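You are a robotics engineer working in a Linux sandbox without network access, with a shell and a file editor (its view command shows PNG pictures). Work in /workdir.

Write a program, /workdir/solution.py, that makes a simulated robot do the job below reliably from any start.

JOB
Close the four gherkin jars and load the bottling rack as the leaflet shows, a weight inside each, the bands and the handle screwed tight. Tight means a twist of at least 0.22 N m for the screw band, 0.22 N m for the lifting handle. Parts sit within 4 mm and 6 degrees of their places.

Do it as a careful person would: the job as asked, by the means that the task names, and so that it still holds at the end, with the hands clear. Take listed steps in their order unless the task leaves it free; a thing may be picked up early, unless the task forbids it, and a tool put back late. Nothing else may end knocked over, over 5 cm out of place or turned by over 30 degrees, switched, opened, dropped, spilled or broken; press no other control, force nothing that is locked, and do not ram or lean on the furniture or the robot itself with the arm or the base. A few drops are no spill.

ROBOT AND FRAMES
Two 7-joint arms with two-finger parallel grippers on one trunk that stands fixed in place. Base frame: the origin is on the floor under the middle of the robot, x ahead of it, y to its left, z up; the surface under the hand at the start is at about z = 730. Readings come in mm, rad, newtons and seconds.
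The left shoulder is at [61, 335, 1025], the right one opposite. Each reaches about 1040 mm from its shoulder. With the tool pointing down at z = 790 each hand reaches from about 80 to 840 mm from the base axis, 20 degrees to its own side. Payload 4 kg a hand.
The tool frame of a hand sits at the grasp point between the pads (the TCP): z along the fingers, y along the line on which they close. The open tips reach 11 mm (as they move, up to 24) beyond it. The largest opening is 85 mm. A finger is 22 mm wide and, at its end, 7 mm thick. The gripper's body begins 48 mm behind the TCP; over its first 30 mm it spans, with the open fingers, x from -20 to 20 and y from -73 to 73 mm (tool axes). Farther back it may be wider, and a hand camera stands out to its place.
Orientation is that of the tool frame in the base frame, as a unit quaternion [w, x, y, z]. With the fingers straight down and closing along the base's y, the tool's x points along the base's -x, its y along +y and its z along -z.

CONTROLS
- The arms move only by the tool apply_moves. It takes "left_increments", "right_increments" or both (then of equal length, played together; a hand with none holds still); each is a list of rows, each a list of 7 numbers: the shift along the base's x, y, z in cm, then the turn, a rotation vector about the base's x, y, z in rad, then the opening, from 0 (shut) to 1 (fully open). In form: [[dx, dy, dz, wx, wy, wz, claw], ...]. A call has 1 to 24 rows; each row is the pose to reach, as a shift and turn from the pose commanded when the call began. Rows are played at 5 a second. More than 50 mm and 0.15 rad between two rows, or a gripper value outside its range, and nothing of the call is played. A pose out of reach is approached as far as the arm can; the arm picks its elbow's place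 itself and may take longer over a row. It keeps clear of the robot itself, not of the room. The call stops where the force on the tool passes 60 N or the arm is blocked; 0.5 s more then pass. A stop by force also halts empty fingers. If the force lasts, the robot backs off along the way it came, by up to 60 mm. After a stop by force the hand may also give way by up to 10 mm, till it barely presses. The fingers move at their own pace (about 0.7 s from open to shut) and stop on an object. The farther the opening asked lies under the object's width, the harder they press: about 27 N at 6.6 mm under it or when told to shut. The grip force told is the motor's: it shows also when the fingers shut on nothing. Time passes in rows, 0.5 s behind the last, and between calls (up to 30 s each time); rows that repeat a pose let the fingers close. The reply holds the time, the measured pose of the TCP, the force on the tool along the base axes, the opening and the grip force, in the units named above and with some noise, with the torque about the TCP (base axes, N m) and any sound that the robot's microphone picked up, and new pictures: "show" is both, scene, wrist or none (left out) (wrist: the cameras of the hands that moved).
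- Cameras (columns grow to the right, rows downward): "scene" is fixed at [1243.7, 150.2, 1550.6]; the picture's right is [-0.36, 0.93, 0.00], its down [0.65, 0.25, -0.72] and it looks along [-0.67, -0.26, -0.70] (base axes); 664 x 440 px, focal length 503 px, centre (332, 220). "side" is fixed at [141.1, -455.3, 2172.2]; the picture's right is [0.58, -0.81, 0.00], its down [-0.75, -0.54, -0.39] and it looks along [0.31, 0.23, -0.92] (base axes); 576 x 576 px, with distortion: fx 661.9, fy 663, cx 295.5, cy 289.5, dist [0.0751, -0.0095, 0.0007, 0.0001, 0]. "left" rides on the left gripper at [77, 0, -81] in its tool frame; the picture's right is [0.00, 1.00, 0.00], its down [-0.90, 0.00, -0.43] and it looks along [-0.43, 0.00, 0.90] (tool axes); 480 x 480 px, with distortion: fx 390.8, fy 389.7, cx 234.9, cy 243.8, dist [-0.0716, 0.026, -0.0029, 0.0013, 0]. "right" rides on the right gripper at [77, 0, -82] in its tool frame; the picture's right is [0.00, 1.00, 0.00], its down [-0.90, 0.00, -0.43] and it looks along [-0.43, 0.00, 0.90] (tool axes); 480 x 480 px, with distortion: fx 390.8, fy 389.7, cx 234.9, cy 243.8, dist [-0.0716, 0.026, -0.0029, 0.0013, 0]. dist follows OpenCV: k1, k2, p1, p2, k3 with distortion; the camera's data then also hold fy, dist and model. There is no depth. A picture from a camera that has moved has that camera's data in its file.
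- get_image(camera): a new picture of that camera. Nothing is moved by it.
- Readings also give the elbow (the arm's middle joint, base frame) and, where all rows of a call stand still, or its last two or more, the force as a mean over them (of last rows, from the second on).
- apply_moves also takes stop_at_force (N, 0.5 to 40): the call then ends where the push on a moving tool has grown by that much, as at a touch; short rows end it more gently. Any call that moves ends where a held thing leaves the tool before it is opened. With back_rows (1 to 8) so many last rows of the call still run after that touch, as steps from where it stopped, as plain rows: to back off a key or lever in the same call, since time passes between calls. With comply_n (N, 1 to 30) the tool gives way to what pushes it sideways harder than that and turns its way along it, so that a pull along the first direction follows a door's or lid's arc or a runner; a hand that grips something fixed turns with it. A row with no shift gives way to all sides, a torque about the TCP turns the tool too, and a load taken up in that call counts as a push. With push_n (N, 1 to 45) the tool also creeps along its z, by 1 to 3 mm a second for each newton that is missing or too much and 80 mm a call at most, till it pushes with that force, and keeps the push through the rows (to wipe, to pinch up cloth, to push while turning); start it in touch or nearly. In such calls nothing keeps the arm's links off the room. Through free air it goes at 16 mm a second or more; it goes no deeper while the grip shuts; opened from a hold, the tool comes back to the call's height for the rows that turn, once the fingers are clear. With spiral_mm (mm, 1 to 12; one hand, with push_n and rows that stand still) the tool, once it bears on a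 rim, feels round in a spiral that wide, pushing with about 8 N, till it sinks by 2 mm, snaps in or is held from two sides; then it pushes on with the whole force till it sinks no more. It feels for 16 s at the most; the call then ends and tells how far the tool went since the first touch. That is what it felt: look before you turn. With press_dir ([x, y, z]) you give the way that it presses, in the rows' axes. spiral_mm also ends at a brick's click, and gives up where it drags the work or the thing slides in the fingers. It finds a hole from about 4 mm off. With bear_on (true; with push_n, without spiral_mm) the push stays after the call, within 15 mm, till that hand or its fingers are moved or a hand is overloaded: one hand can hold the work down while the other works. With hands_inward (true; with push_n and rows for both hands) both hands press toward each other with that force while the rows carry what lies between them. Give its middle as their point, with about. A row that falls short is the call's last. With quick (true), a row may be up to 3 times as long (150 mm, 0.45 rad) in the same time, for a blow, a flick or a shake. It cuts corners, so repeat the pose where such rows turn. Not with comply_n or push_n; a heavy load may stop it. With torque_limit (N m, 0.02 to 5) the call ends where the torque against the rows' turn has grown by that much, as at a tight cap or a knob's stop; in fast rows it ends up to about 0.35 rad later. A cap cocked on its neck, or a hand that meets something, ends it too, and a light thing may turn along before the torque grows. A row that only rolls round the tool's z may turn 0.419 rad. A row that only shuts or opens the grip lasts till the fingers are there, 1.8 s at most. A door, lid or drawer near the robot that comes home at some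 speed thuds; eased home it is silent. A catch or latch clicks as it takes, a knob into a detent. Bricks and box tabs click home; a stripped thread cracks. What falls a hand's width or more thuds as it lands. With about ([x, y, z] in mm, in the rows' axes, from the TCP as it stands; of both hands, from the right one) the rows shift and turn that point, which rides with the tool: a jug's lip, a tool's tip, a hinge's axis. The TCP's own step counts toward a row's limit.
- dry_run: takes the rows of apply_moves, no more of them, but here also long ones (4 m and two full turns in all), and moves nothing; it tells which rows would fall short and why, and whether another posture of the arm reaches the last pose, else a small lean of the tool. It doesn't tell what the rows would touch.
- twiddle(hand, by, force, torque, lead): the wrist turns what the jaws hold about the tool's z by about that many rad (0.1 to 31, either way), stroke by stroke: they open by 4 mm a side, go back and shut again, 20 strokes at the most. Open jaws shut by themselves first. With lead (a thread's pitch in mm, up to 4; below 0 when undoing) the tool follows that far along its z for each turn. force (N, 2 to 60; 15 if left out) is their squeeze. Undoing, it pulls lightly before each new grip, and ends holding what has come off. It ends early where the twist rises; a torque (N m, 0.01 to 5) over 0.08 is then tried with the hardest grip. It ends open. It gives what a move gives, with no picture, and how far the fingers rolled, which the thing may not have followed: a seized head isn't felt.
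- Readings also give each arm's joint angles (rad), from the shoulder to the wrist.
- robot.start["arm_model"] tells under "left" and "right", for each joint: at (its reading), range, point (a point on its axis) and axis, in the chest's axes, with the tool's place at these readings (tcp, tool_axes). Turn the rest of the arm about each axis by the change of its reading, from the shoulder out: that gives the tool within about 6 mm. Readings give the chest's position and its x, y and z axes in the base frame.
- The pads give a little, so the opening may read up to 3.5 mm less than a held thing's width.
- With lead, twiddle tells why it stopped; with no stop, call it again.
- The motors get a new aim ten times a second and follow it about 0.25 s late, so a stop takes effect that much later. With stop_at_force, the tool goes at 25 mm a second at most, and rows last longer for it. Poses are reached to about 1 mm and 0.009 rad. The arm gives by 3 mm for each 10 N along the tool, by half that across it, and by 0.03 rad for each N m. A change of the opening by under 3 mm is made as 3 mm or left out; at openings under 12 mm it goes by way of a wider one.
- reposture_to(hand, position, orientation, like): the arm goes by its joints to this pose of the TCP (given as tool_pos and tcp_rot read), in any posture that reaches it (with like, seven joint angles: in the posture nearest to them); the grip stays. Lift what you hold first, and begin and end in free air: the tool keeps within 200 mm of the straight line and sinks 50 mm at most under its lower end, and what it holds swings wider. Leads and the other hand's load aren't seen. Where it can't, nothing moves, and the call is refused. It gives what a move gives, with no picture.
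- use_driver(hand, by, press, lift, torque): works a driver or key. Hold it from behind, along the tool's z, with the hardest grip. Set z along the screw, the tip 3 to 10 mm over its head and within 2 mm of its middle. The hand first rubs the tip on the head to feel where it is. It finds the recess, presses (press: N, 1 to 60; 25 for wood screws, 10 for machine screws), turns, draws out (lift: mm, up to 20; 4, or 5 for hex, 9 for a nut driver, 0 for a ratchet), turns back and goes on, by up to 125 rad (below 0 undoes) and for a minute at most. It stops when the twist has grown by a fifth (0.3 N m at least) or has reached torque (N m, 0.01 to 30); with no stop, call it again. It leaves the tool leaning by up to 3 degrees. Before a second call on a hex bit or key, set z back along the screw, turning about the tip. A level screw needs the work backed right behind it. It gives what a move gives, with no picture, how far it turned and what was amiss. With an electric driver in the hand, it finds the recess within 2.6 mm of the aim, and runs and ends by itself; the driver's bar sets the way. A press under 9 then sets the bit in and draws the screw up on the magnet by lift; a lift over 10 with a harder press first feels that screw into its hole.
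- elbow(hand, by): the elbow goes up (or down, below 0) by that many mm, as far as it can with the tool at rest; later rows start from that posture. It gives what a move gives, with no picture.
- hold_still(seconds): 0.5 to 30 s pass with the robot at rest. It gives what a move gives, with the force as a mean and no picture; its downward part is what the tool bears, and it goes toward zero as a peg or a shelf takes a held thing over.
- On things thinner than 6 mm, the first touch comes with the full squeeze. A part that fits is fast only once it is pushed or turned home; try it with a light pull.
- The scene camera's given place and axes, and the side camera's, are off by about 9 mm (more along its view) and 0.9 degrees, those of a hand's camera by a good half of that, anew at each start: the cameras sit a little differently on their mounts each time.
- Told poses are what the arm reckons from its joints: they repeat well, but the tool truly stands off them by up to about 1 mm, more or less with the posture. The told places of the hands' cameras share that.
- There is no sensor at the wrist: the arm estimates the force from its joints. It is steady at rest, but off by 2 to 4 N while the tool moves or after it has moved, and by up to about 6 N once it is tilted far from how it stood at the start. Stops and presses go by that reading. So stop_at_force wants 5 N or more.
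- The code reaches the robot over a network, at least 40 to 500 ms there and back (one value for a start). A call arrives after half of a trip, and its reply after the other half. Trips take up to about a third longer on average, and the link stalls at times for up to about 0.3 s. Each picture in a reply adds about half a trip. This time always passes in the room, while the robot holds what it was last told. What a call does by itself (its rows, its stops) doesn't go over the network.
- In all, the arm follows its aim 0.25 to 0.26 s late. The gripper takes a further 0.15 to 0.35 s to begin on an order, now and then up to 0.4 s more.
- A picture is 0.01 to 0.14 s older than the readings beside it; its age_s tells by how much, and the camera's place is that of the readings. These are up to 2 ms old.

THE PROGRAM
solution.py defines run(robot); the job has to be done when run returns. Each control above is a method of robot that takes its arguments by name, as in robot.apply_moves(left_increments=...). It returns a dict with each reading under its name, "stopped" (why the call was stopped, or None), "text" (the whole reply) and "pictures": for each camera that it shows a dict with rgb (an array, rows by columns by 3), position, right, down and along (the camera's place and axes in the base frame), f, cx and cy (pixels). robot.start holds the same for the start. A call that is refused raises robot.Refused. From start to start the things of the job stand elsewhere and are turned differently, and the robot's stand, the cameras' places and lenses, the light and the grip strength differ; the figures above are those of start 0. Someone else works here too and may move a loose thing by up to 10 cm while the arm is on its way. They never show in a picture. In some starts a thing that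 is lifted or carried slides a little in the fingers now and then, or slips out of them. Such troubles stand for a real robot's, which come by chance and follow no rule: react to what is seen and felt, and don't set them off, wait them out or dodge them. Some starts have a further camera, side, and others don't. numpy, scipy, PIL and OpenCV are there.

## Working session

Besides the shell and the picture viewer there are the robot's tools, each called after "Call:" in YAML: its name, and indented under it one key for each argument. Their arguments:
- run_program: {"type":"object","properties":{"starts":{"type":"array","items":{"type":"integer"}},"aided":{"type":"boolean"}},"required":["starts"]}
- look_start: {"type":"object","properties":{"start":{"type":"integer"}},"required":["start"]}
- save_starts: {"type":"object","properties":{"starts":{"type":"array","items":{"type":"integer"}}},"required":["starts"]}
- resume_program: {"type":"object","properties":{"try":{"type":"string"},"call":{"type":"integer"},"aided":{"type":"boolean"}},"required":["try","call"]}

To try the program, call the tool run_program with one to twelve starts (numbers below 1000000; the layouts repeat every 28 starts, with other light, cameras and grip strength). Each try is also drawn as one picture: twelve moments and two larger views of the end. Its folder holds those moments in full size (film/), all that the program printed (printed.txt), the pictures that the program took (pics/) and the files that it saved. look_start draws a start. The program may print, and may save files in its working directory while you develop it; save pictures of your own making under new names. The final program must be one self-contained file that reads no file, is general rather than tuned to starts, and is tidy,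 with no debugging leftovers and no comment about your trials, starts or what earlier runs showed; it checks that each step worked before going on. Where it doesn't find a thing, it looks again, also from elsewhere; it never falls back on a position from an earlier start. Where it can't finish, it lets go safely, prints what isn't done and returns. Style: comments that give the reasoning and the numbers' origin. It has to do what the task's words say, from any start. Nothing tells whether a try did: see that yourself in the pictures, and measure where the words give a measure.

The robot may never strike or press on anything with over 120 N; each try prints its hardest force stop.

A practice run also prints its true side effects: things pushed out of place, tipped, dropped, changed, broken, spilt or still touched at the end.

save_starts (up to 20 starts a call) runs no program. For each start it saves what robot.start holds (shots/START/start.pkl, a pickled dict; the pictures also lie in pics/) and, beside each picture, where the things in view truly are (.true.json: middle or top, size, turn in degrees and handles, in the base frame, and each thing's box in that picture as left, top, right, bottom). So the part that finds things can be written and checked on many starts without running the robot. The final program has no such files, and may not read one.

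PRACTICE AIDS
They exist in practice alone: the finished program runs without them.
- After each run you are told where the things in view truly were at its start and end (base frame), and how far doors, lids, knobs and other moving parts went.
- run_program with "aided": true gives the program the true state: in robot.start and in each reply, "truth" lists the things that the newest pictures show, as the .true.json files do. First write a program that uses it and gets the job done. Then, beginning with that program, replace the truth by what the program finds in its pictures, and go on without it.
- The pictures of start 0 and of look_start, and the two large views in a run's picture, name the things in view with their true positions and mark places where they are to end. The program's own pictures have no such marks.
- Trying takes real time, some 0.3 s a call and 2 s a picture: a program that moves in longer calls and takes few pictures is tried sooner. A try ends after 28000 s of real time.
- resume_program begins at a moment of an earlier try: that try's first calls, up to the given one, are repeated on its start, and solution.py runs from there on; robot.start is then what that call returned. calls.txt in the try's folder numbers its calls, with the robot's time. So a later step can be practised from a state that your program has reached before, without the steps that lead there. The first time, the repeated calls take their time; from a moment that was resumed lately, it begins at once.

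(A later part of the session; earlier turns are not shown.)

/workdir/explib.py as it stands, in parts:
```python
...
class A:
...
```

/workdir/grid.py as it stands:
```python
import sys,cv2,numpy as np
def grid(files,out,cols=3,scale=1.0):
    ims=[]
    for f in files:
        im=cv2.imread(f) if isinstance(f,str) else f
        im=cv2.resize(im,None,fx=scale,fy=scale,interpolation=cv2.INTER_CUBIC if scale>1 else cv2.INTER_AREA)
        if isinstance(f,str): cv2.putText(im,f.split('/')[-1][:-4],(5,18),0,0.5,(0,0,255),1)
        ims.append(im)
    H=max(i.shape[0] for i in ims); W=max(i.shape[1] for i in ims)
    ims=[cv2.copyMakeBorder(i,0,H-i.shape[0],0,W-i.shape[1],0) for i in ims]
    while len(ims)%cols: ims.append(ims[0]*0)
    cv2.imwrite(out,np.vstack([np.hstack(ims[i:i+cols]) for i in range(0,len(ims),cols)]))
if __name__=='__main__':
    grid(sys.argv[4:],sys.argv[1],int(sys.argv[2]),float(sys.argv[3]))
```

```bash
cd /workdir; P=runs/005_start0/pics; ls $P/*.png | xargs -n1 basename | tr '\n' ' '; grep -v "^ left\|^ right" runs/005_start0/printed.txt | cut -c1-1500; grep "^ left\|^ right" runs/005_start0/printed.txt | head -26| sed 's/F \[.*gf//' ; python3 grid.py /tmp/b.png 5 0.8 $(ls $P/*.png | tail -n +25)
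```

```text
000_left.png 000_right.png 000_scene.png 000_side.png 001_right.png 002_right.png 003_right.png 005_right.png 006_right.png 008_right.png 009_right.png 011_right.png 012_right.png 013_right.png 014_left.png 016_left.png 017_left.png 019_left.png 020_left.png 022_left.png 023_left.png 025_left.png 026_left.png 027_left.png 033_right.png 036_right.png 037_left.png 039_right.png 040_left.png 042_right.png 043_left.png 046_right.png 047_left.png 049_right.png 050_left.png 053_right.png 060_right.png 063_right.png 064_right.png 067_left.png 070_left.png 073_left.png 075_left.png 078_left.png {'stopped': None, 'text': 'left hand would fall short: row 1, 2 (row 1: joint 7 at its end (1 is at the shoulder); short by 16.0 mm and 0.0 rad; no clear posture reaches the last pose from here)', 'left hand would fall short': 'row 1, 2 (row 1: joint 7 at its end (1 is at the shoulder); short by 16.0 mm and 0.0 rad; no clear posture reaches the last pose from here)', 'pictures': {}}
 right t 1.6 cmd [ 520. -330.  900.] pos [519.7, -329.7, 899.6]  0.0 q [-0.67, 0.855, -1.213, 1.658, 0.841, 1.244, 2.414] None
 right t 4.6 cmd [ 520. -330.  900.] pos [520.2, -330.5, 900.6]  0.1 q [-0.543, 0.679, -0.873, 1.662, 0.572, 1.077, 1.14] None
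 right t 7.6 cmd [ 520. -330.  900.] pos [520.2, -330.1, 900.4]  0.1 q [-0.302, 0.557, -0.45, 1.67, 0.278, 0.979, -0.106] None
 right t 10.6 cmd [ 520. -330.  900.] pos [520.5, -330.0, 900.0]  0.0 q [-0.04, 0.51, -0.058, 1.684, 0.037, 0.948, -1.388] None
 right t 13.6 cmd [ 520. -330. 1030.] pos [519.9, -330.6, 1030.1]  0.0 q [-0.295, 0.412, -0.436, 1.431, 0.175, 1.332, -0.012] None
 right t 16.6 cmd [ 520. -330. 1030.] pos [519.6, -330.1, 1030.4]  0.0 q [-0.497, 0.487, -0.792, 1.422, 0.347, 1.374, 1.34] None
 right t 19.6 cmd [ 520. -330. 1030.] pos [519.8, -329.9, 1030.3]  0.1 q [-0.658, 0.641, -1.187, 1.412, 0.586, 1.475, 2.639] None
 right t 21.0 cmd [ 570. -330.  930.] pos [570.5, -329.8, 929.1]  0.1 q [-0.349, 1.023, -0.974, 0.977, 0.648, 1.785, 2.723] None
 right t 22.9 cmd [ 470. -330.  930.] pos [469.9, -329.9, 930.3]  0.1 q [-0.949, 0.56, -1.344, 2.075, 0.925, 0.824, 2.244] None
 right t 24.3 cmd [ 450. -300. 1020.] pos [449.5, -300.2, 1020.0]  0.0 q [-0.794, 0.595, -1.41, 1.656, 0.595, 1.41, 2.456] None
 left t 26.1 cmd [480. 200. 900.] pos [479.9, 199.7, 899.7]  0.1 q [-0.024, 0.52, -0.469, 1.742, 0.281, 0.948, 2.583] None
 left t 29.1 cmd [480. 200. 900.] pos [480.3, 200.4, 900.3]  0.0 q [0.244, 0.471, -0.073, 1.751, 0.044, 0.922, 1.304] None
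 left t 32.1 cmd [480. 200. 900.] pos [480.1, 200.4, 900.4]  0.0 q [0.496, 0.471, 0.284, 1.765, -0.157, 0.927, -0.005] None
 left t 35.1 cmd [480. 200. 900.] pos [480.5, 199.9, 900.2]  0.1 q [0.768, 0.531, 0.693, 1.772, -0.398, 0.983, -1.276] None
 left t 38.1 cmd [ 480.  200. 1030.] pos [480.1, 200.2, 1030.2]  0.0 q [0.555, 0.335, 0.367, 1.518, -0.124, 1.311, -0.035] None
 left t 41.1 cmd [ 480.  200. 1030.] pos [480.2, 199.9, 1030.3]  0.0 q [0.361, 0.33, 0.089, 1.508, -0.03, 1.306, 1.377] None
 left t 44.1 cmd [ 480.  200. 1030.] pos [479.7, 200.0, 1030.1]  0.1 q [0.168, 0.337, -0.183, 1.508, 0.063, 1.3, 2.786] None
 left t 45.7 cmd [530. 200. 930.] pos [529.6, 200.5, 929.7]  0.0 q [0.148, 0.784, -0.152, 1.133, 0.016, 1.573, 2.866] None
 left t 47.5 cmd [430. 200. 930.] pos [429.5, 199.8, 930.2]  0.0 q [0.152, 0.201, -0.33, 2.122, 0.367, 0.59, 2.393] None
 left t 49.1 cmd [ 450.  300. 1020.] pos [449.9, 300.6, 1020.2]  0.1 q [-0.3, 0.262, -0.471, 1.672, 0.122, 1.236, 2.946] None
 left t 51.2 cmd [ 520.   80. 1000.] pos [519.9, 79.9, 999.9]  0.1 q [0.223, 0.597, -0.496, 1.255, 0.278, 1.354, 2.44] None
 right t 54.4 cmd [ 520. -250. 1000.] pos [520.2, -249.7, 999.5]  0.0 q [-0.339, 0.55, -0.834, 1.459, 0.408, 1.318, 1.045] None
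 right t 57.7 cmd [ 520.  -145.1 1090.6] pos [520.1, -144.7, 1091.0]  0.1 q [-0.929, 1.525, -1.491, 1.73, -0.391, 0.826, 1.888] None
 left t 61.6 cmd [ 520.   80. 1000.] pos [520.3, 80.4, 1000.2]  0.1 q [0.412, 0.555, -0.145, 1.258, 0.077, 1.337, 1.018] None
 left t 63.7 cmd [ 520.   80. 1000.] pos [520.2, 80.4, 1000.1]  0.1 q [0.412, 0.555, -0.145, 1.258, 0.077, 1.337, 1.018] None
 left t 65.7 cmd [ 520.   80. 1000.] pos [520.2, 80.4, 1000.1]  0.0 q [0.412, 0.555, -0.145, 1.258, 0.077, 1.337, 1.018] None
```

View /tmp/b.png

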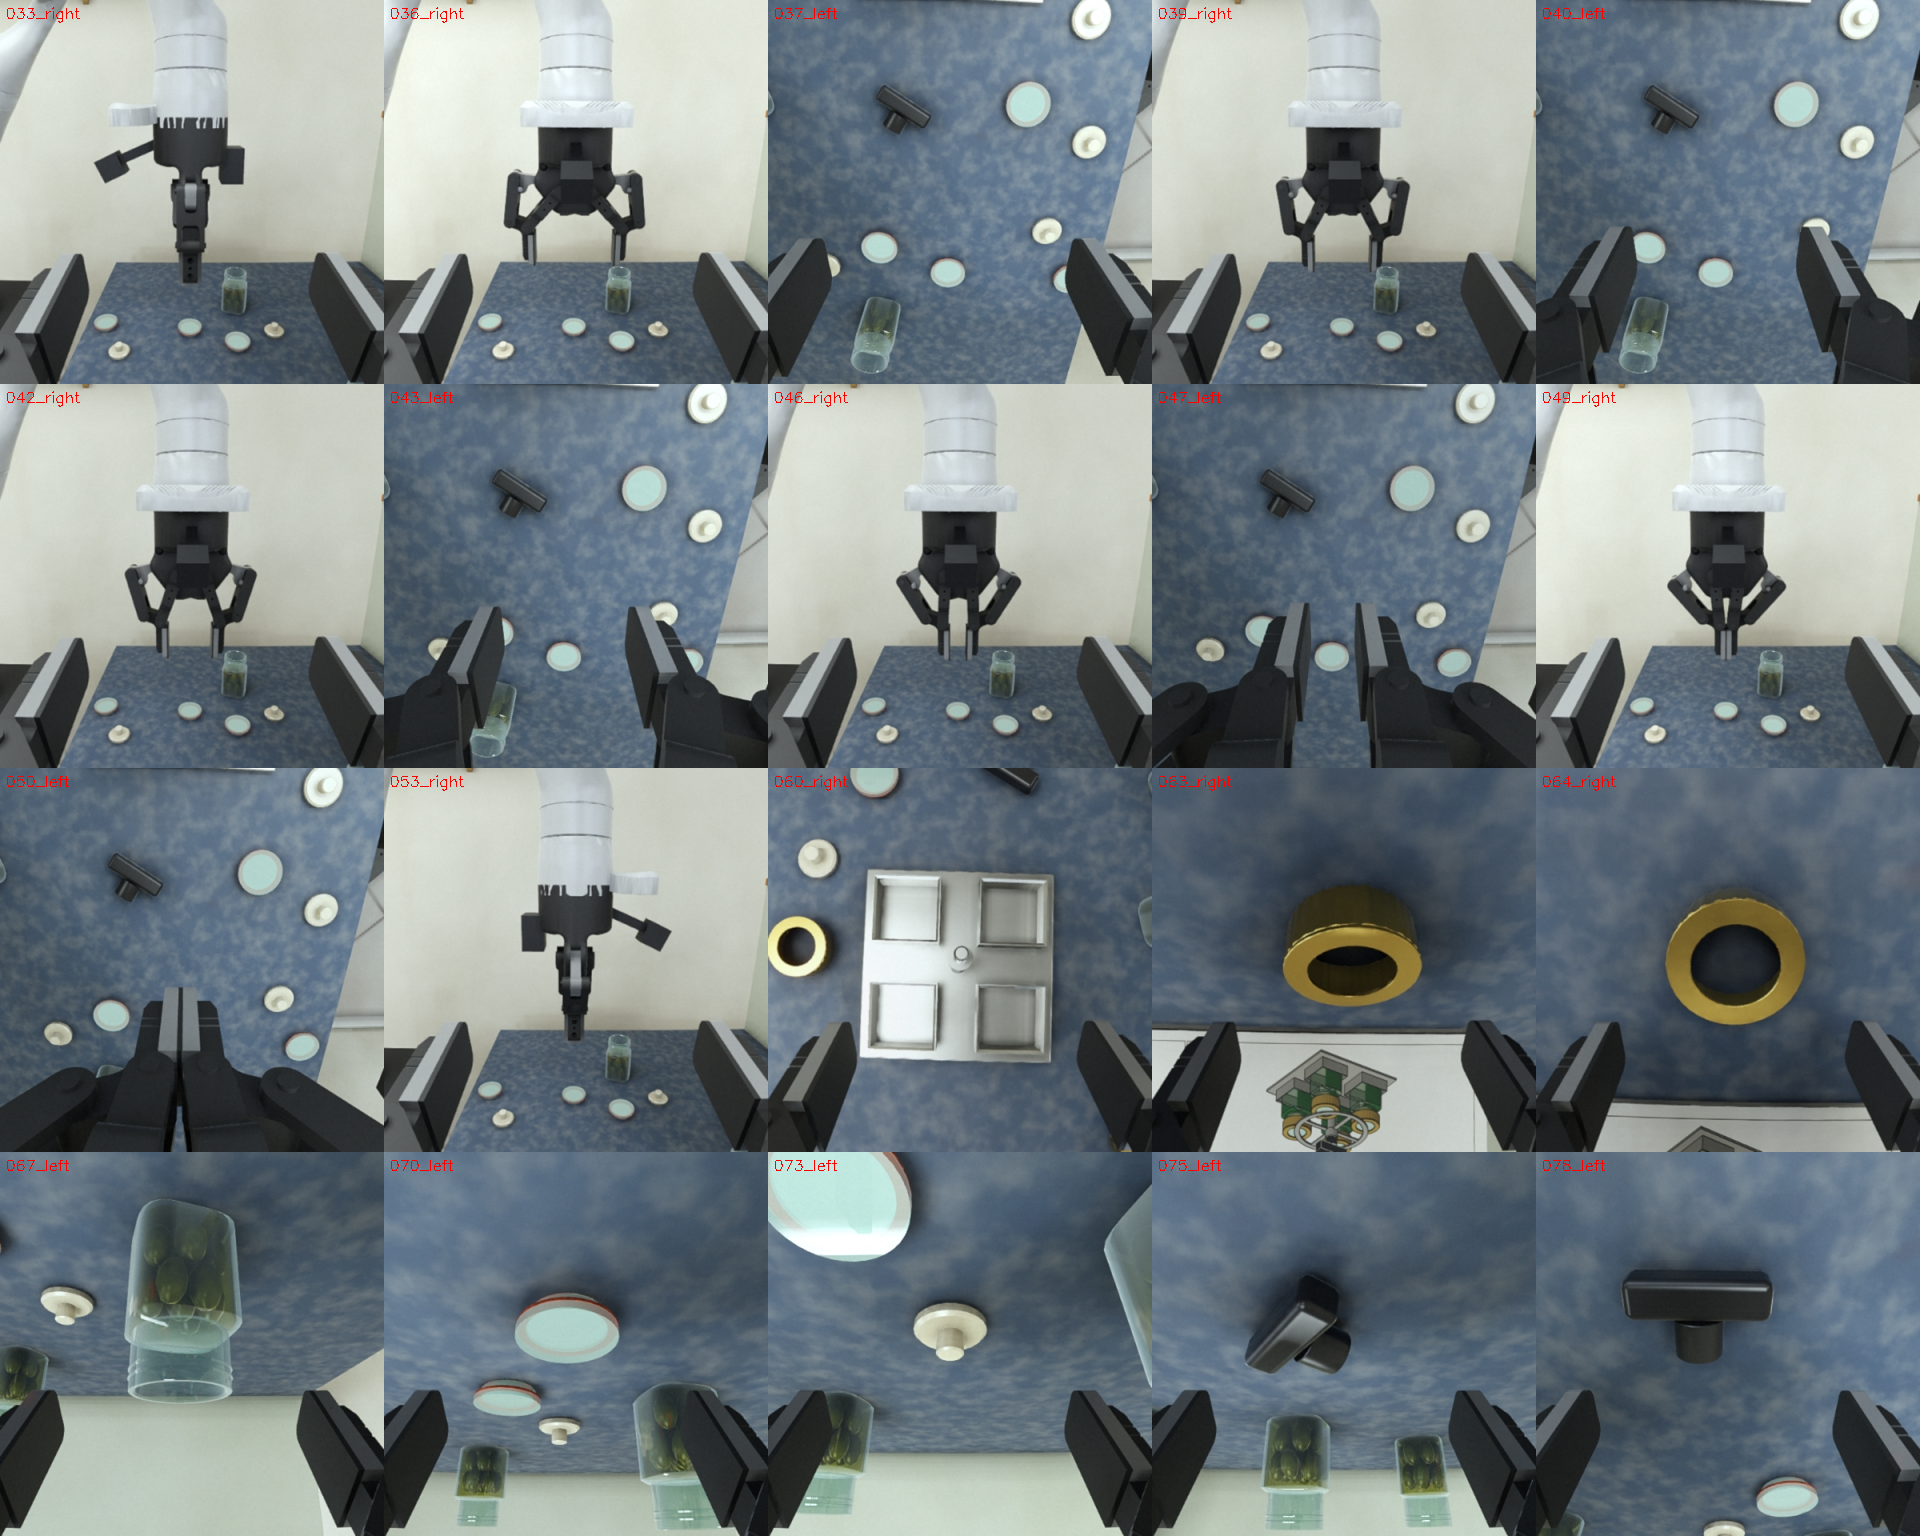

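```bash
cd /workdir; mkdir -p src; cat > src/a_head.py <<'E'
import itertools

import cv2
import numpy as np
from scipy import ndimage, optimize
from scipy.spatial.transform import Rotation

TABLE = 730.0
E
cat > dev.py <<'E'
import json,glob,os,cv2,numpy as np
def load(path):
    p=json.load(open(path[:-4]+'.json')); p['rgb']=cv2.imread(path)[:,:,::-1].copy(); p['name']=path
    return p
def pics(run,hand='*'):
    d=glob.glob(f'/workdir/runs/{run:03d}_*')[0]
    return {int(os.path.basename(f)[:3]):load(f) for f in sorted(glob.glob(f'{d}/pics/*_{hand}.png'))}
E
cat > cal0.py <<'E'
import numpy as np, cv2, itertools, time
from scipy import optimize
from scipy.spatial.transform import Rotation
from dev import *
TABLE=730.
class View:
    def __init__(s,p,fix=np.zeros(6)):
        s.rgb=p['rgb']; s.told=np.array(p['position'],float)
        s.axes=Rotation.from_matrix(np.array([p['right'],p['down'],p['along']],float).T).as_matrix()
        s.f=np.array([p['f'],p.get('fy',p['f'])]); s.c=np.array([p['cx'],p['cy']])
        s.dist=np.array(p.get('dist',[0]*5),float); s.set(fix)
    def set(s,fix):
        s.pos=s.told+s.axes@fix[:3]; s.R=s.axes@Rotation.from_rotvec(fix[3:]/200).as_matrix()
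    def project(s,P):
        c=(np.asarray(P,float)-s.pos)@s.R; n=c[...,:2]/np.maximum(c[...,2:],1e-3)
        n=np.clip(n,-1.3,1.3)
        x,y=n[...,0],n[...,1]; k1,k2,p1,p2,k3=s.dist; r=x*x+y*y; g=1+r*(k1+r*(k2+r*k3))
        return np.stack([x*g+2*p1*x*y+p2*(r+2*x*x),y*g+p1*(r+2*y*y)+2*p2*x*y],-1)*s.f+s.c
    def normal(s,uv):
        K=np.array([[s.f[0],0,s.c[0]],[0,s.f[1],s.c[1]],[0,0,1]])
        n=cv2.undistortPoints(np.asarray(uv,float).reshape(-1,1,2),K,s.dist).reshape(-1,2)
        return np.c_[n,np.ones(len(n))]
    def hit(s,uv,z):
        d=s.normal(uv)@s.R.T; return s.pos+d*((z-s.pos[2])/d[:,2:])
def tablemask(rgb):
    a=cv2.GaussianBlur(rgb.astype(np.float32),(0,0),1.5)+4
    b=np.log(a[...,2]/a[...,0]); med=np.median(b[:300]); L=a.sum(2); Lm=np.median(L[:300])
    return (b>med*0.4)&(L>0.55*Lm)&(L<1.6*Lm)&(a[...,2]>a[...,1])
def plan(v,x0,y0,n,step):
    gx,gy=np.meshgrid(x0+step*np.arange(n),y0+step*np.arange(n))
    uv=v.project(np.stack([gx,gy,np.full_like(gx,TABLE)],-1)).astype(np.float32)
    m=cv2.erode(tablemask(v.rgb).astype(np.uint8),np.ones((9,9)),borderValue=0).astype(np.float32)
    g=np.log(v.rgb[...,0].astype(np.float32)+v.rgb[...,1]+5)
    M=cv2.remap(m,uv,None,cv2.INTER_NEAREST); G=cv2.remap(cv2.GaussianBlur(g,(0,0),0.8),uv,None,cv2.INTER_LINEAR)
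    bl=lambda s_: cv2.GaussianBlur(G*M,(0,0),s_)/(cv2.GaussianBlur(M,(0,0),s_)+1e-4)
    return (bl(1.0)-bl(6))*M,M
def calibrate(views,fix=np.zeros(6),verbose=True):
    c=np.mean([v.hit([[240,200]],TABLE)[0] for v in views],0); n=560; x0,y0=c[0]-n/2,c[1]-n/2
    for reach in (22,4):
        for v in views: v.set(fix)
        pl=[plan(v,x0,y0,n,1.0) for v in views]; pairs=[]; h=22
        for i,j in itertools.combinations(range(len(views)),2):
            a,ma=pl[i]; b,mb=pl[j]; ok=cv2.blur(ma*mb,(2*h+1,2*h+1))>0.9; A=[];B=[]
            for r in range(h+reach,n-h-reach,26):
                for q in range(h+reach,n-h-reach,26):
                    if not ok[r,q]: continue
                    s=cv2.matchTemplate(b[r-h-reach:r+h+reach+1,q-h-reach:q+h+reach+1],a[r-h:r+h+1,q-h:q+h+1],cv2.TM_CCOEFF_NORMED)
                    _,top,_,(u,w)=cv2.minMaxLoc(s)
                    if top<0.7 or not(0<u<2*reach and 0<w<2*reach): continue
                    du=(s[w,u+1]-s[w,u-1])/(2*(2*top-s[w,u+1]-s[w,u-1])); dw=(s[w+1,u]-s[w-1,u])/(2*(2*top-s[w+1,u]-s[w-1,u]))
                    A.append([x0+q,y0+r,TABLE]); B.append([x0+q+u-reach+du,y0+r+w-reach+dw,TABLE])
            if A: pairs.append((i,j,views[i].project(A),views[j].project(B)))
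        def res(f):
            for v in views: v.set(f)
            return np.concatenate([(views[i].hit(a,TABLE)-views[j].hit(b,TABLE))[:,:2].ravel() for i,j,a,b in pairs]+[f*0.02])
        o=optimize.least_squares(res,fix,loss='soft_l1',f_scale=0.4); fix=o.x; r=res(fix)
        if verbose: print(np.round(fix,2),len(r)//2,'med',np.median(np.abs(r)).round(3),'sd',np.round(np.sqrt(np.diag(np.linalg.inv(o.jac.T@o.jac)))*0.3,3))
    return fix
if __name__=='__main__':
    for hand,ids in (('right',[1,2,3,5,6,8,9,11,12,13]),('left',[14,16,17,19,20,22,23,25,26,27])):
        P=pics(5,hand)
        for sub in (range(10),range(7),[0,1,2,3],[0,2,5],[0,1,2,6],[0,1,4,6],[0,1,6]):
            t=time.process_time(); print(hand,list(sub)); calibrate([View(P[ids[k]]) for k in sub]); print(round(time.process_time()-t,2))
E
python3 cal0.py
```

```text
right [0, 1, 2, 3, 4, 5, 6, 7, 8, 9]
[-5.45 -0.08  1.07 -1.07  2.05 -0.38] 3014 med 0.164 sd [0.024 0.023 0.048 0.014 0.017 0.032]
[-5.46 -0.08  1.04 -1.07  2.06 -0.38] 2987 med 0.154 sd [0.024 0.023 0.048 0.014 0.017 0.032]
3.67
right [0, 1, 2, 3, 4, 5, 6]
[-10.48   0.57   1.13  -0.88   7.72 -12.18] 1315 med 0.102 sd [0.859 0.122 0.078 0.025 0.973 2.029]
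[-10.81   0.61   1.12  -0.88   8.07 -12.9 ] 1290 med 0.093 sd [0.857 0.125 0.077 0.026 0.971 2.024]
2.03
right [0, 1, 2, 3]
[-0.7  -9.04 62.2  -0.87 -2.97  9.77] 306 med 0.066 sd [1.908 0.772 4.986 0.122 2.817 5.909]
[-1.43 -8.33 57.05 -0.92 -2.01  7.87] 175 med 0.061 sd [2.43  1.041 6.664 0.165 3.493 7.338]
0.64
right [0, 2, 5]
[-4.47 -0.12  1.07 -1.03  0.89  2.15] 183 med 0.064 sd [3.68  0.254 0.163 0.078 4.11  8.472]
[-2.77 -0.19  1.13 -1.04 -1.    6.01] 187 med 0.058 sd [3.793 0.187 0.176 0.079 4.234 8.722]
0.37
right [0, 1, 2, 6]
[-6.12  0.01  1.08 -1.    2.85 -1.99] 343 med 0.112 sd [2.063 0.198 0.147 0.068 2.322 4.839]
[-6.07 -0.    1.03 -1.01  2.78 -1.87] 343 med 0.108 sd [2.019 0.191 0.148 0.067 2.272 4.733]
0.6
right [0, 1, 4, 6]
[-2.77 -0.31  1.14 -1.09 -0.84  5.59] 384 med 0.091 sd [1.994 0.107 0.116 0.05  2.237 4.675]
[-3.42 -0.31  1.08 -1.1  -0.12  4.07] 382 med 0.08 sd [2.06  0.123 0.118 0.052 2.312 4.83 ]
0.64
right [0, 1, 6]
[-16.08   1.24   1.53  -0.83  14.14 -25.31] 203 med 0.061 sd [4.042 0.848 0.307 0.119 4.597 9.538]
[-15.61   1.14   1.45  -0.84  13.58 -24.15] 202 med 0.054 sd [4.047 0.823 0.295 0.118 4.594 9.531]
0.41
left [0, 1, 2, 3, 4, 5, 6, 7, 8, 9]
[ 1.35  6.57  6.8  -1.06  2.66 -0.8 ] 2858 med 0.168 sd [0.024 0.023 0.036 0.014 0.017 0.023]
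[ 1.34  6.54  6.84 -1.09  2.65 -0.82] 3037 med 0.166 sd [0.023 0.023 0.035 0.013 0.016 0.022]
3.9
left [0, 1, 2, 3, 4, 5, 6]
[ 6.5   6.84  7.36 -1.08 -3.97 13.11] 1217 med 0.167 sd [0.796 0.07  0.076 0.026 1.012 2.096]
[ 6.26  6.79  7.3  -1.11 -3.68 12.49] 1326 med 0.166 sd [0.768 0.065 0.073 0.025 0.977 2.024]
2.02
left [0, 1, 2, 3]
[ 16.44   5.53  25.43  -1.16 -18.37  43.03] 288 med 0.109 sd [1.38  0.943 4.842 0.105 1.945 4.066]
[ 16.84   5.04  28.97  -1.19 -19.33  45.03] 238 med 0.112 sd [1.514 1.071 5.428 0.131 2.164 4.538]
0.66
left [0, 2, 5]
[ 12.46   7.78   7.73  -1.1  -11.92  30.5 ] 159 med 0.078 sd [ 4.835  0.691  0.476  0.147  6.207 12.843]
[ 13.1    7.88   7.86  -1.12 -12.8   32.37] 157 med 0.077 sd [ 5.001  0.76   0.513  0.153  6.435 13.315]
0.38
left [0, 1, 2, 6]
[ 7.48  7.32  6.42 -0.99 -5.3  16.08] 343 med 0.073 sd [1.676 0.18  0.125 0.043 2.115 4.339]
[ 6.66  7.25  6.38 -0.99 -4.28 14.03] 334 med 0.062 sd [1.766 0.171 0.124 0.043 2.225 4.565]
0.62
left [0, 1, 4, 6]
[ 7.66  7.32  7.33 -0.97 -5.7  16.81] 333 med 0.134 sd [1.471 0.164 0.116 0.046 1.891 3.929]
[ 5.68  7.06  7.28 -0.99 -3.15 11.53] 405 med 0.13 sd [1.413 0.122 0.109 0.045 1.812 3.772]
0.65
left [0, 1, 6]
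[ 9.08  7.5   6.5  -1.03 -7.43 20.56] 216 med 0.067 sd [ 4.018  0.471  0.235  0.07   5.117 10.492]
[ 7.69  7.36  6.35 -1.02 -5.65 16.89] 211 med 0.057 sd [ 4.229  0.418  0.217  0.072  5.372 11.013]
0.42
```

```bash
cd /workdir; cat > meas.py <<'E'
from cal0 import *
import grid
FIX={'right':np.array([-5.46,-0.08,1.04,-1.07,2.06,-0.38]),'left':np.array([1.34,6.54,6.84,-1.09,2.65,-0.82])}
def V(run,n,hand): return View(pics(run,hand)[n],FIX[hand])
def rect(v,c,z,half,k,yaw=0,tick=5):
    t=np.arange(-half,half,1/k); a,b=np.meshgrid(t,t); cs,sn=np.cos(yaw),np.sin(yaw)
    P=np.stack([c[0]+cs*a-sn*b,c[1]+sn*a+cs*b,np.full_like(a,z)],-1)
    return finish(v,P,half,k,tick)
def finish(v,P,half,k,tick):
    im=cv2.remap(v.rgb[:,:,::-1].copy(),v.project(P).astype(np.float32),None,cv2.INTER_CUBIC)
    for x in range(-int(half//tick)*tick,int(half),tick):
        for y in range(-int(half//tick)*tick,int(half),tick):
            cv2.circle(im,(int(round((x+half)*k)),int(round((y+half)*k))),1 if x and y else 2,(0,0,255),-1)
    return im
def vert(v,c,z,half,k,tick=5):
    d=np.array(c[:2])-v.pos[:2]; d/=np.linalg.norm(d); e=np.array([d[1],-d[0]])
    t=np.arange(-half,half,1/k); a,b=np.meshgrid(t,t)
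    P=np.stack([c[0]+e[0]*a,c[1]+e[1]*a,z-b],-1)
    return finish(v,P,half,k,tick)
E
python3 -c "
from meas import *
ims=[]
for n in (33,36,39,42,46,49):
    v=V(5,n,'right'); t=np.arange(-110,110,1/3); a,b=np.meshgrid(t,t)
    ims.append(finish(v,np.stack([520.2+a,80.3+0*a,1070-b],-1),110,3,10))
grid.grid(ims,'/tmp/a.png',3)
ims=[vert(V(5,67,'left'),[624,374],780,60,5),vert(V(5,70,'left'),[524,294],740,30,10),vert(V(5,73,'left'),[693,287],740,30,10),
rect(V(5,64,'right'),[692,-289],752,30,10),rect(V(4,24,'left'),[438,68],742,30,10),rect(V(4,26,'left'),[395,230],750,30,10),
rect(V(4,30,'left'),[624,374],820,30,10,np.radians(163)),rect(V(4,14,'right'),[432,-439],734,75,4,np.radians(166)),rect(V(4,23,'left'),[574,92],745,37.5,8)]
grid.grid(ims,'/tmp/b.png',3)
"
```

```text
(no output)
```

View /tmp/a.png

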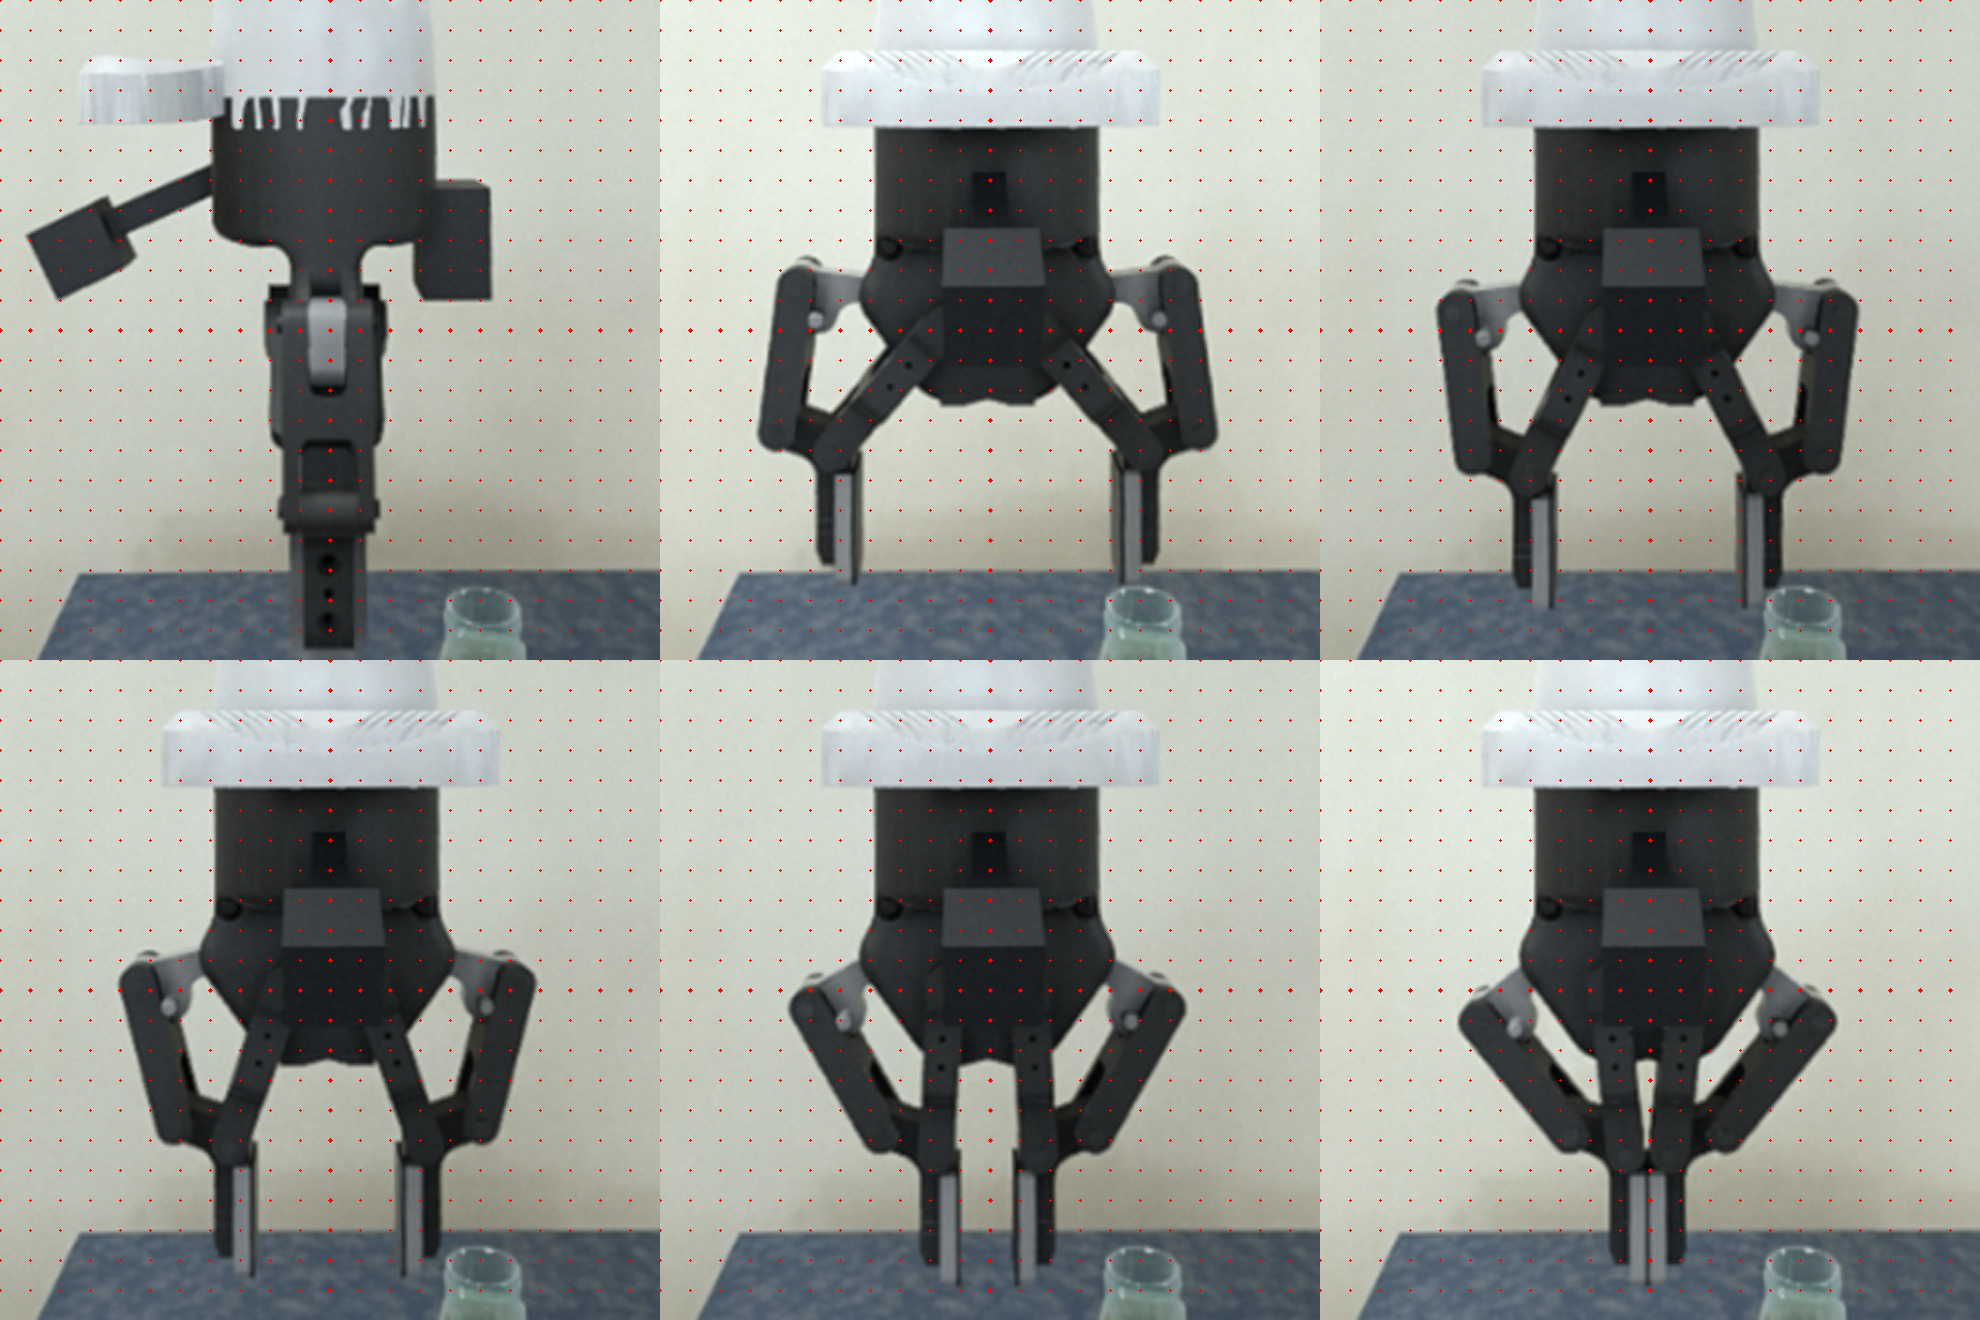

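View /tmp/b.png

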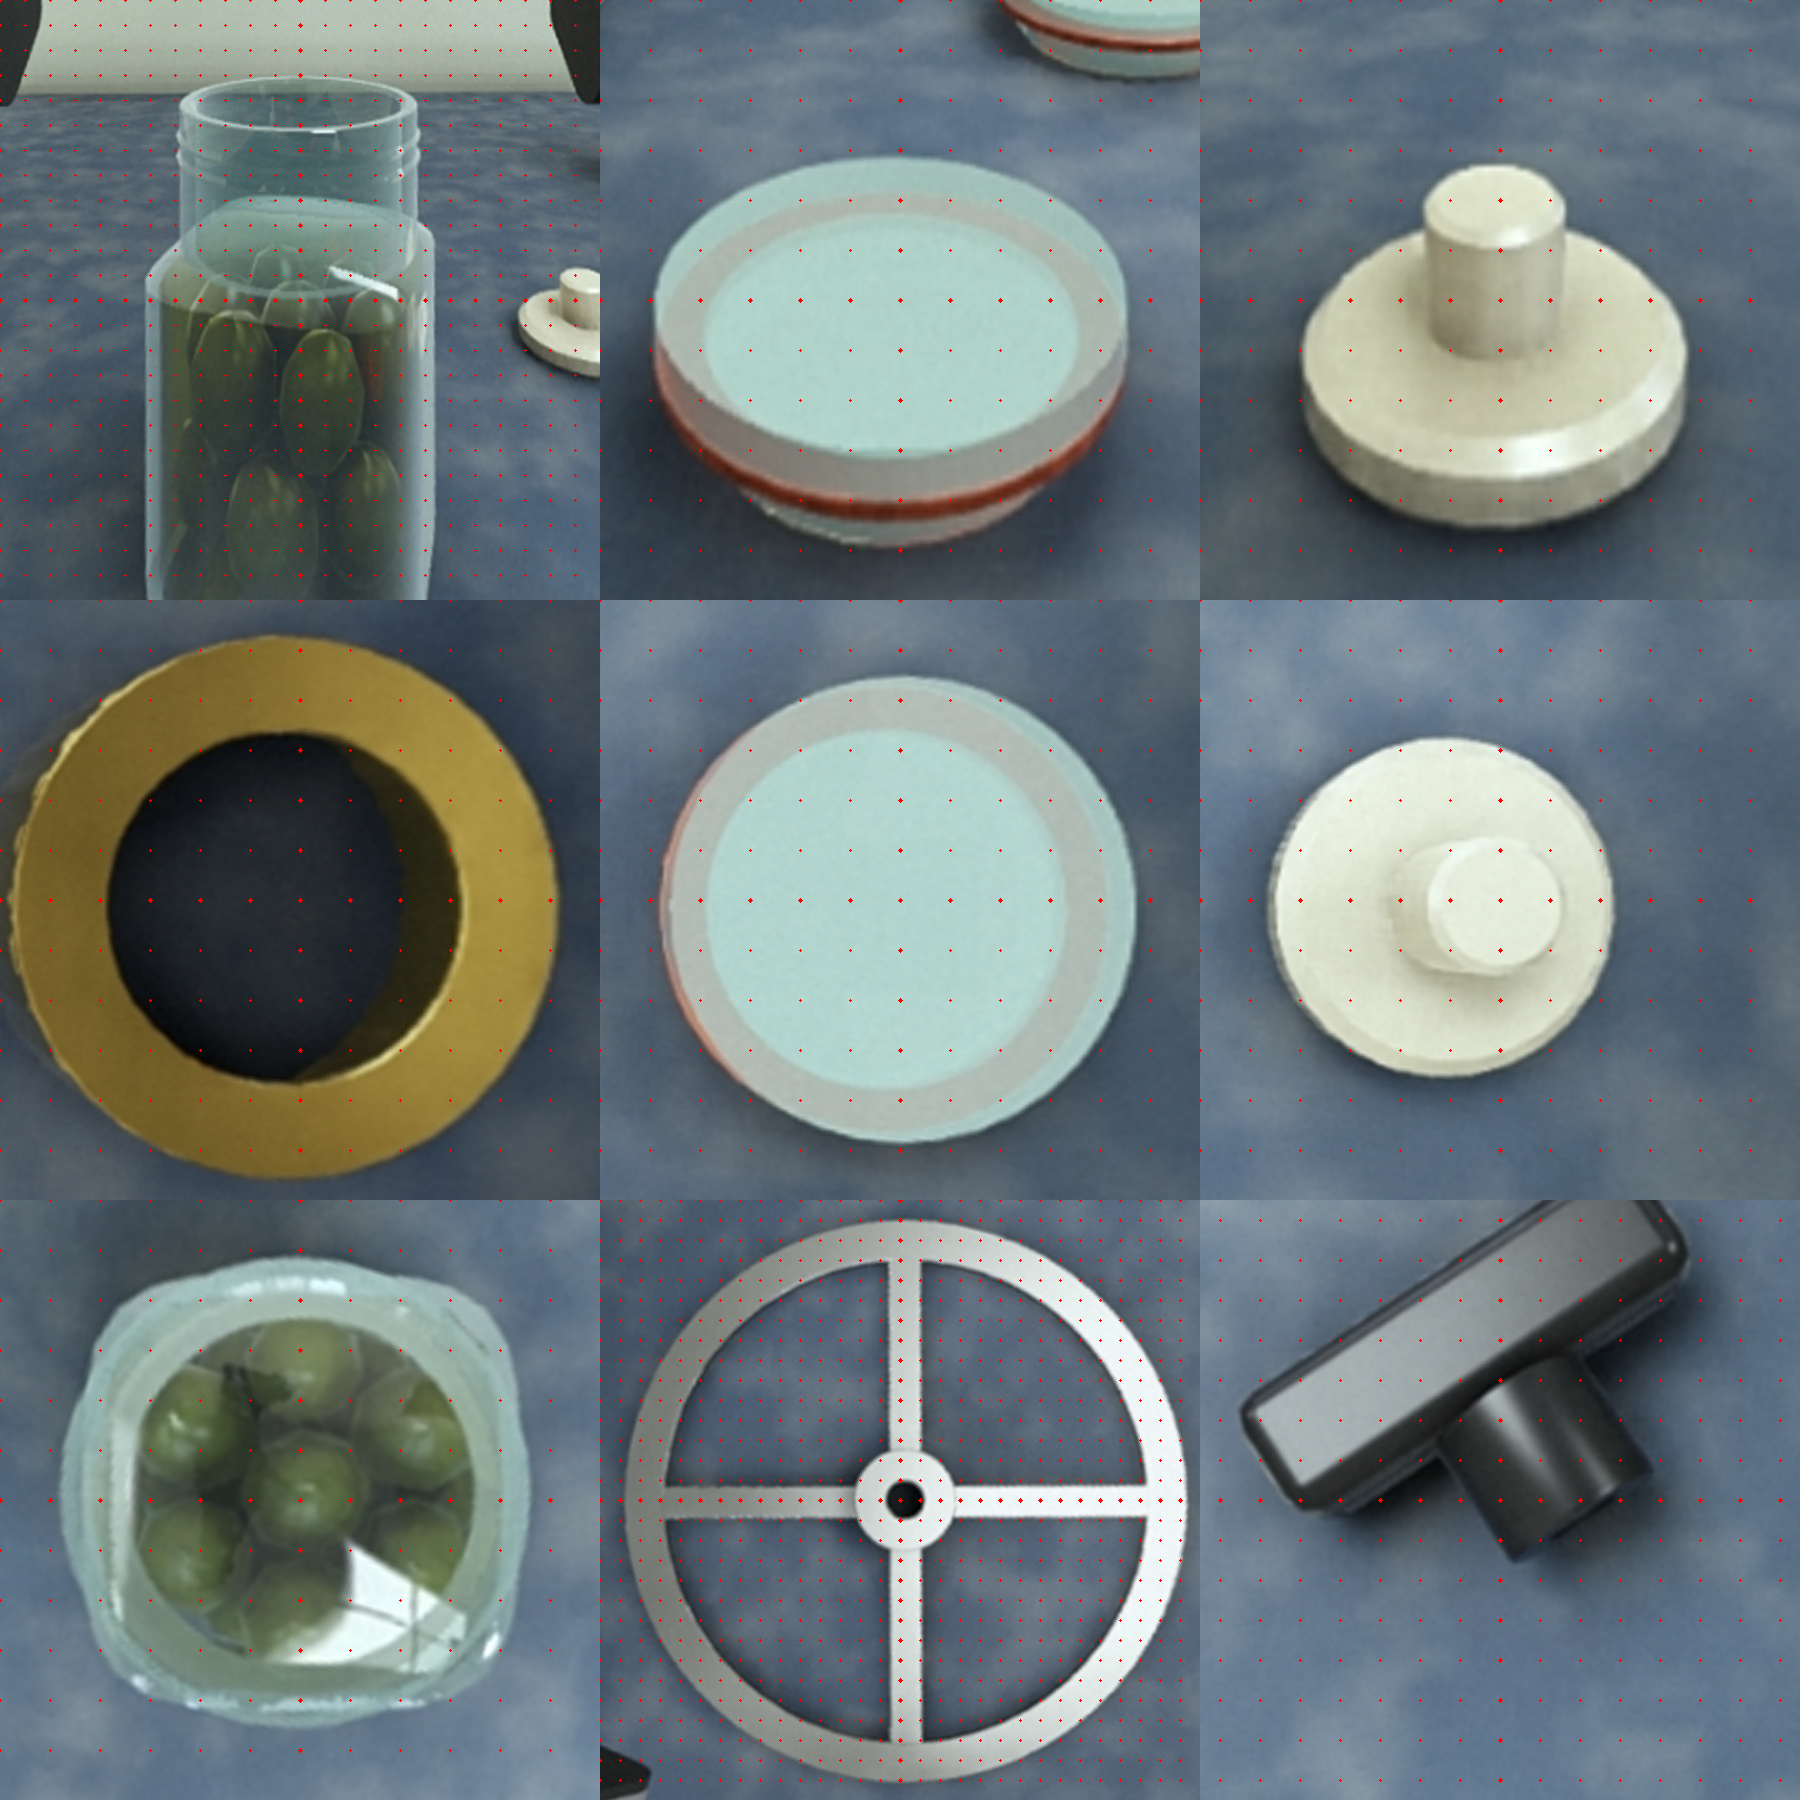

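```bash
cd /workdir; python3 -c "
from meas import *
y=np.radians(88)
ims=[rect(V(5,60,'right'),[519.5,-120],754,96,5,y),rect(V(4,19,'right'),[519.5,-120],754,96,5,y),vert(V(4,19,'right'),[519.5,-120],800,80,6),rect(V(5,78,'left'),[567,90],750,40,12,1.0)]
grid.grid(ims,'/tmp/b.png',2)
"
```

```text
(no output)
```

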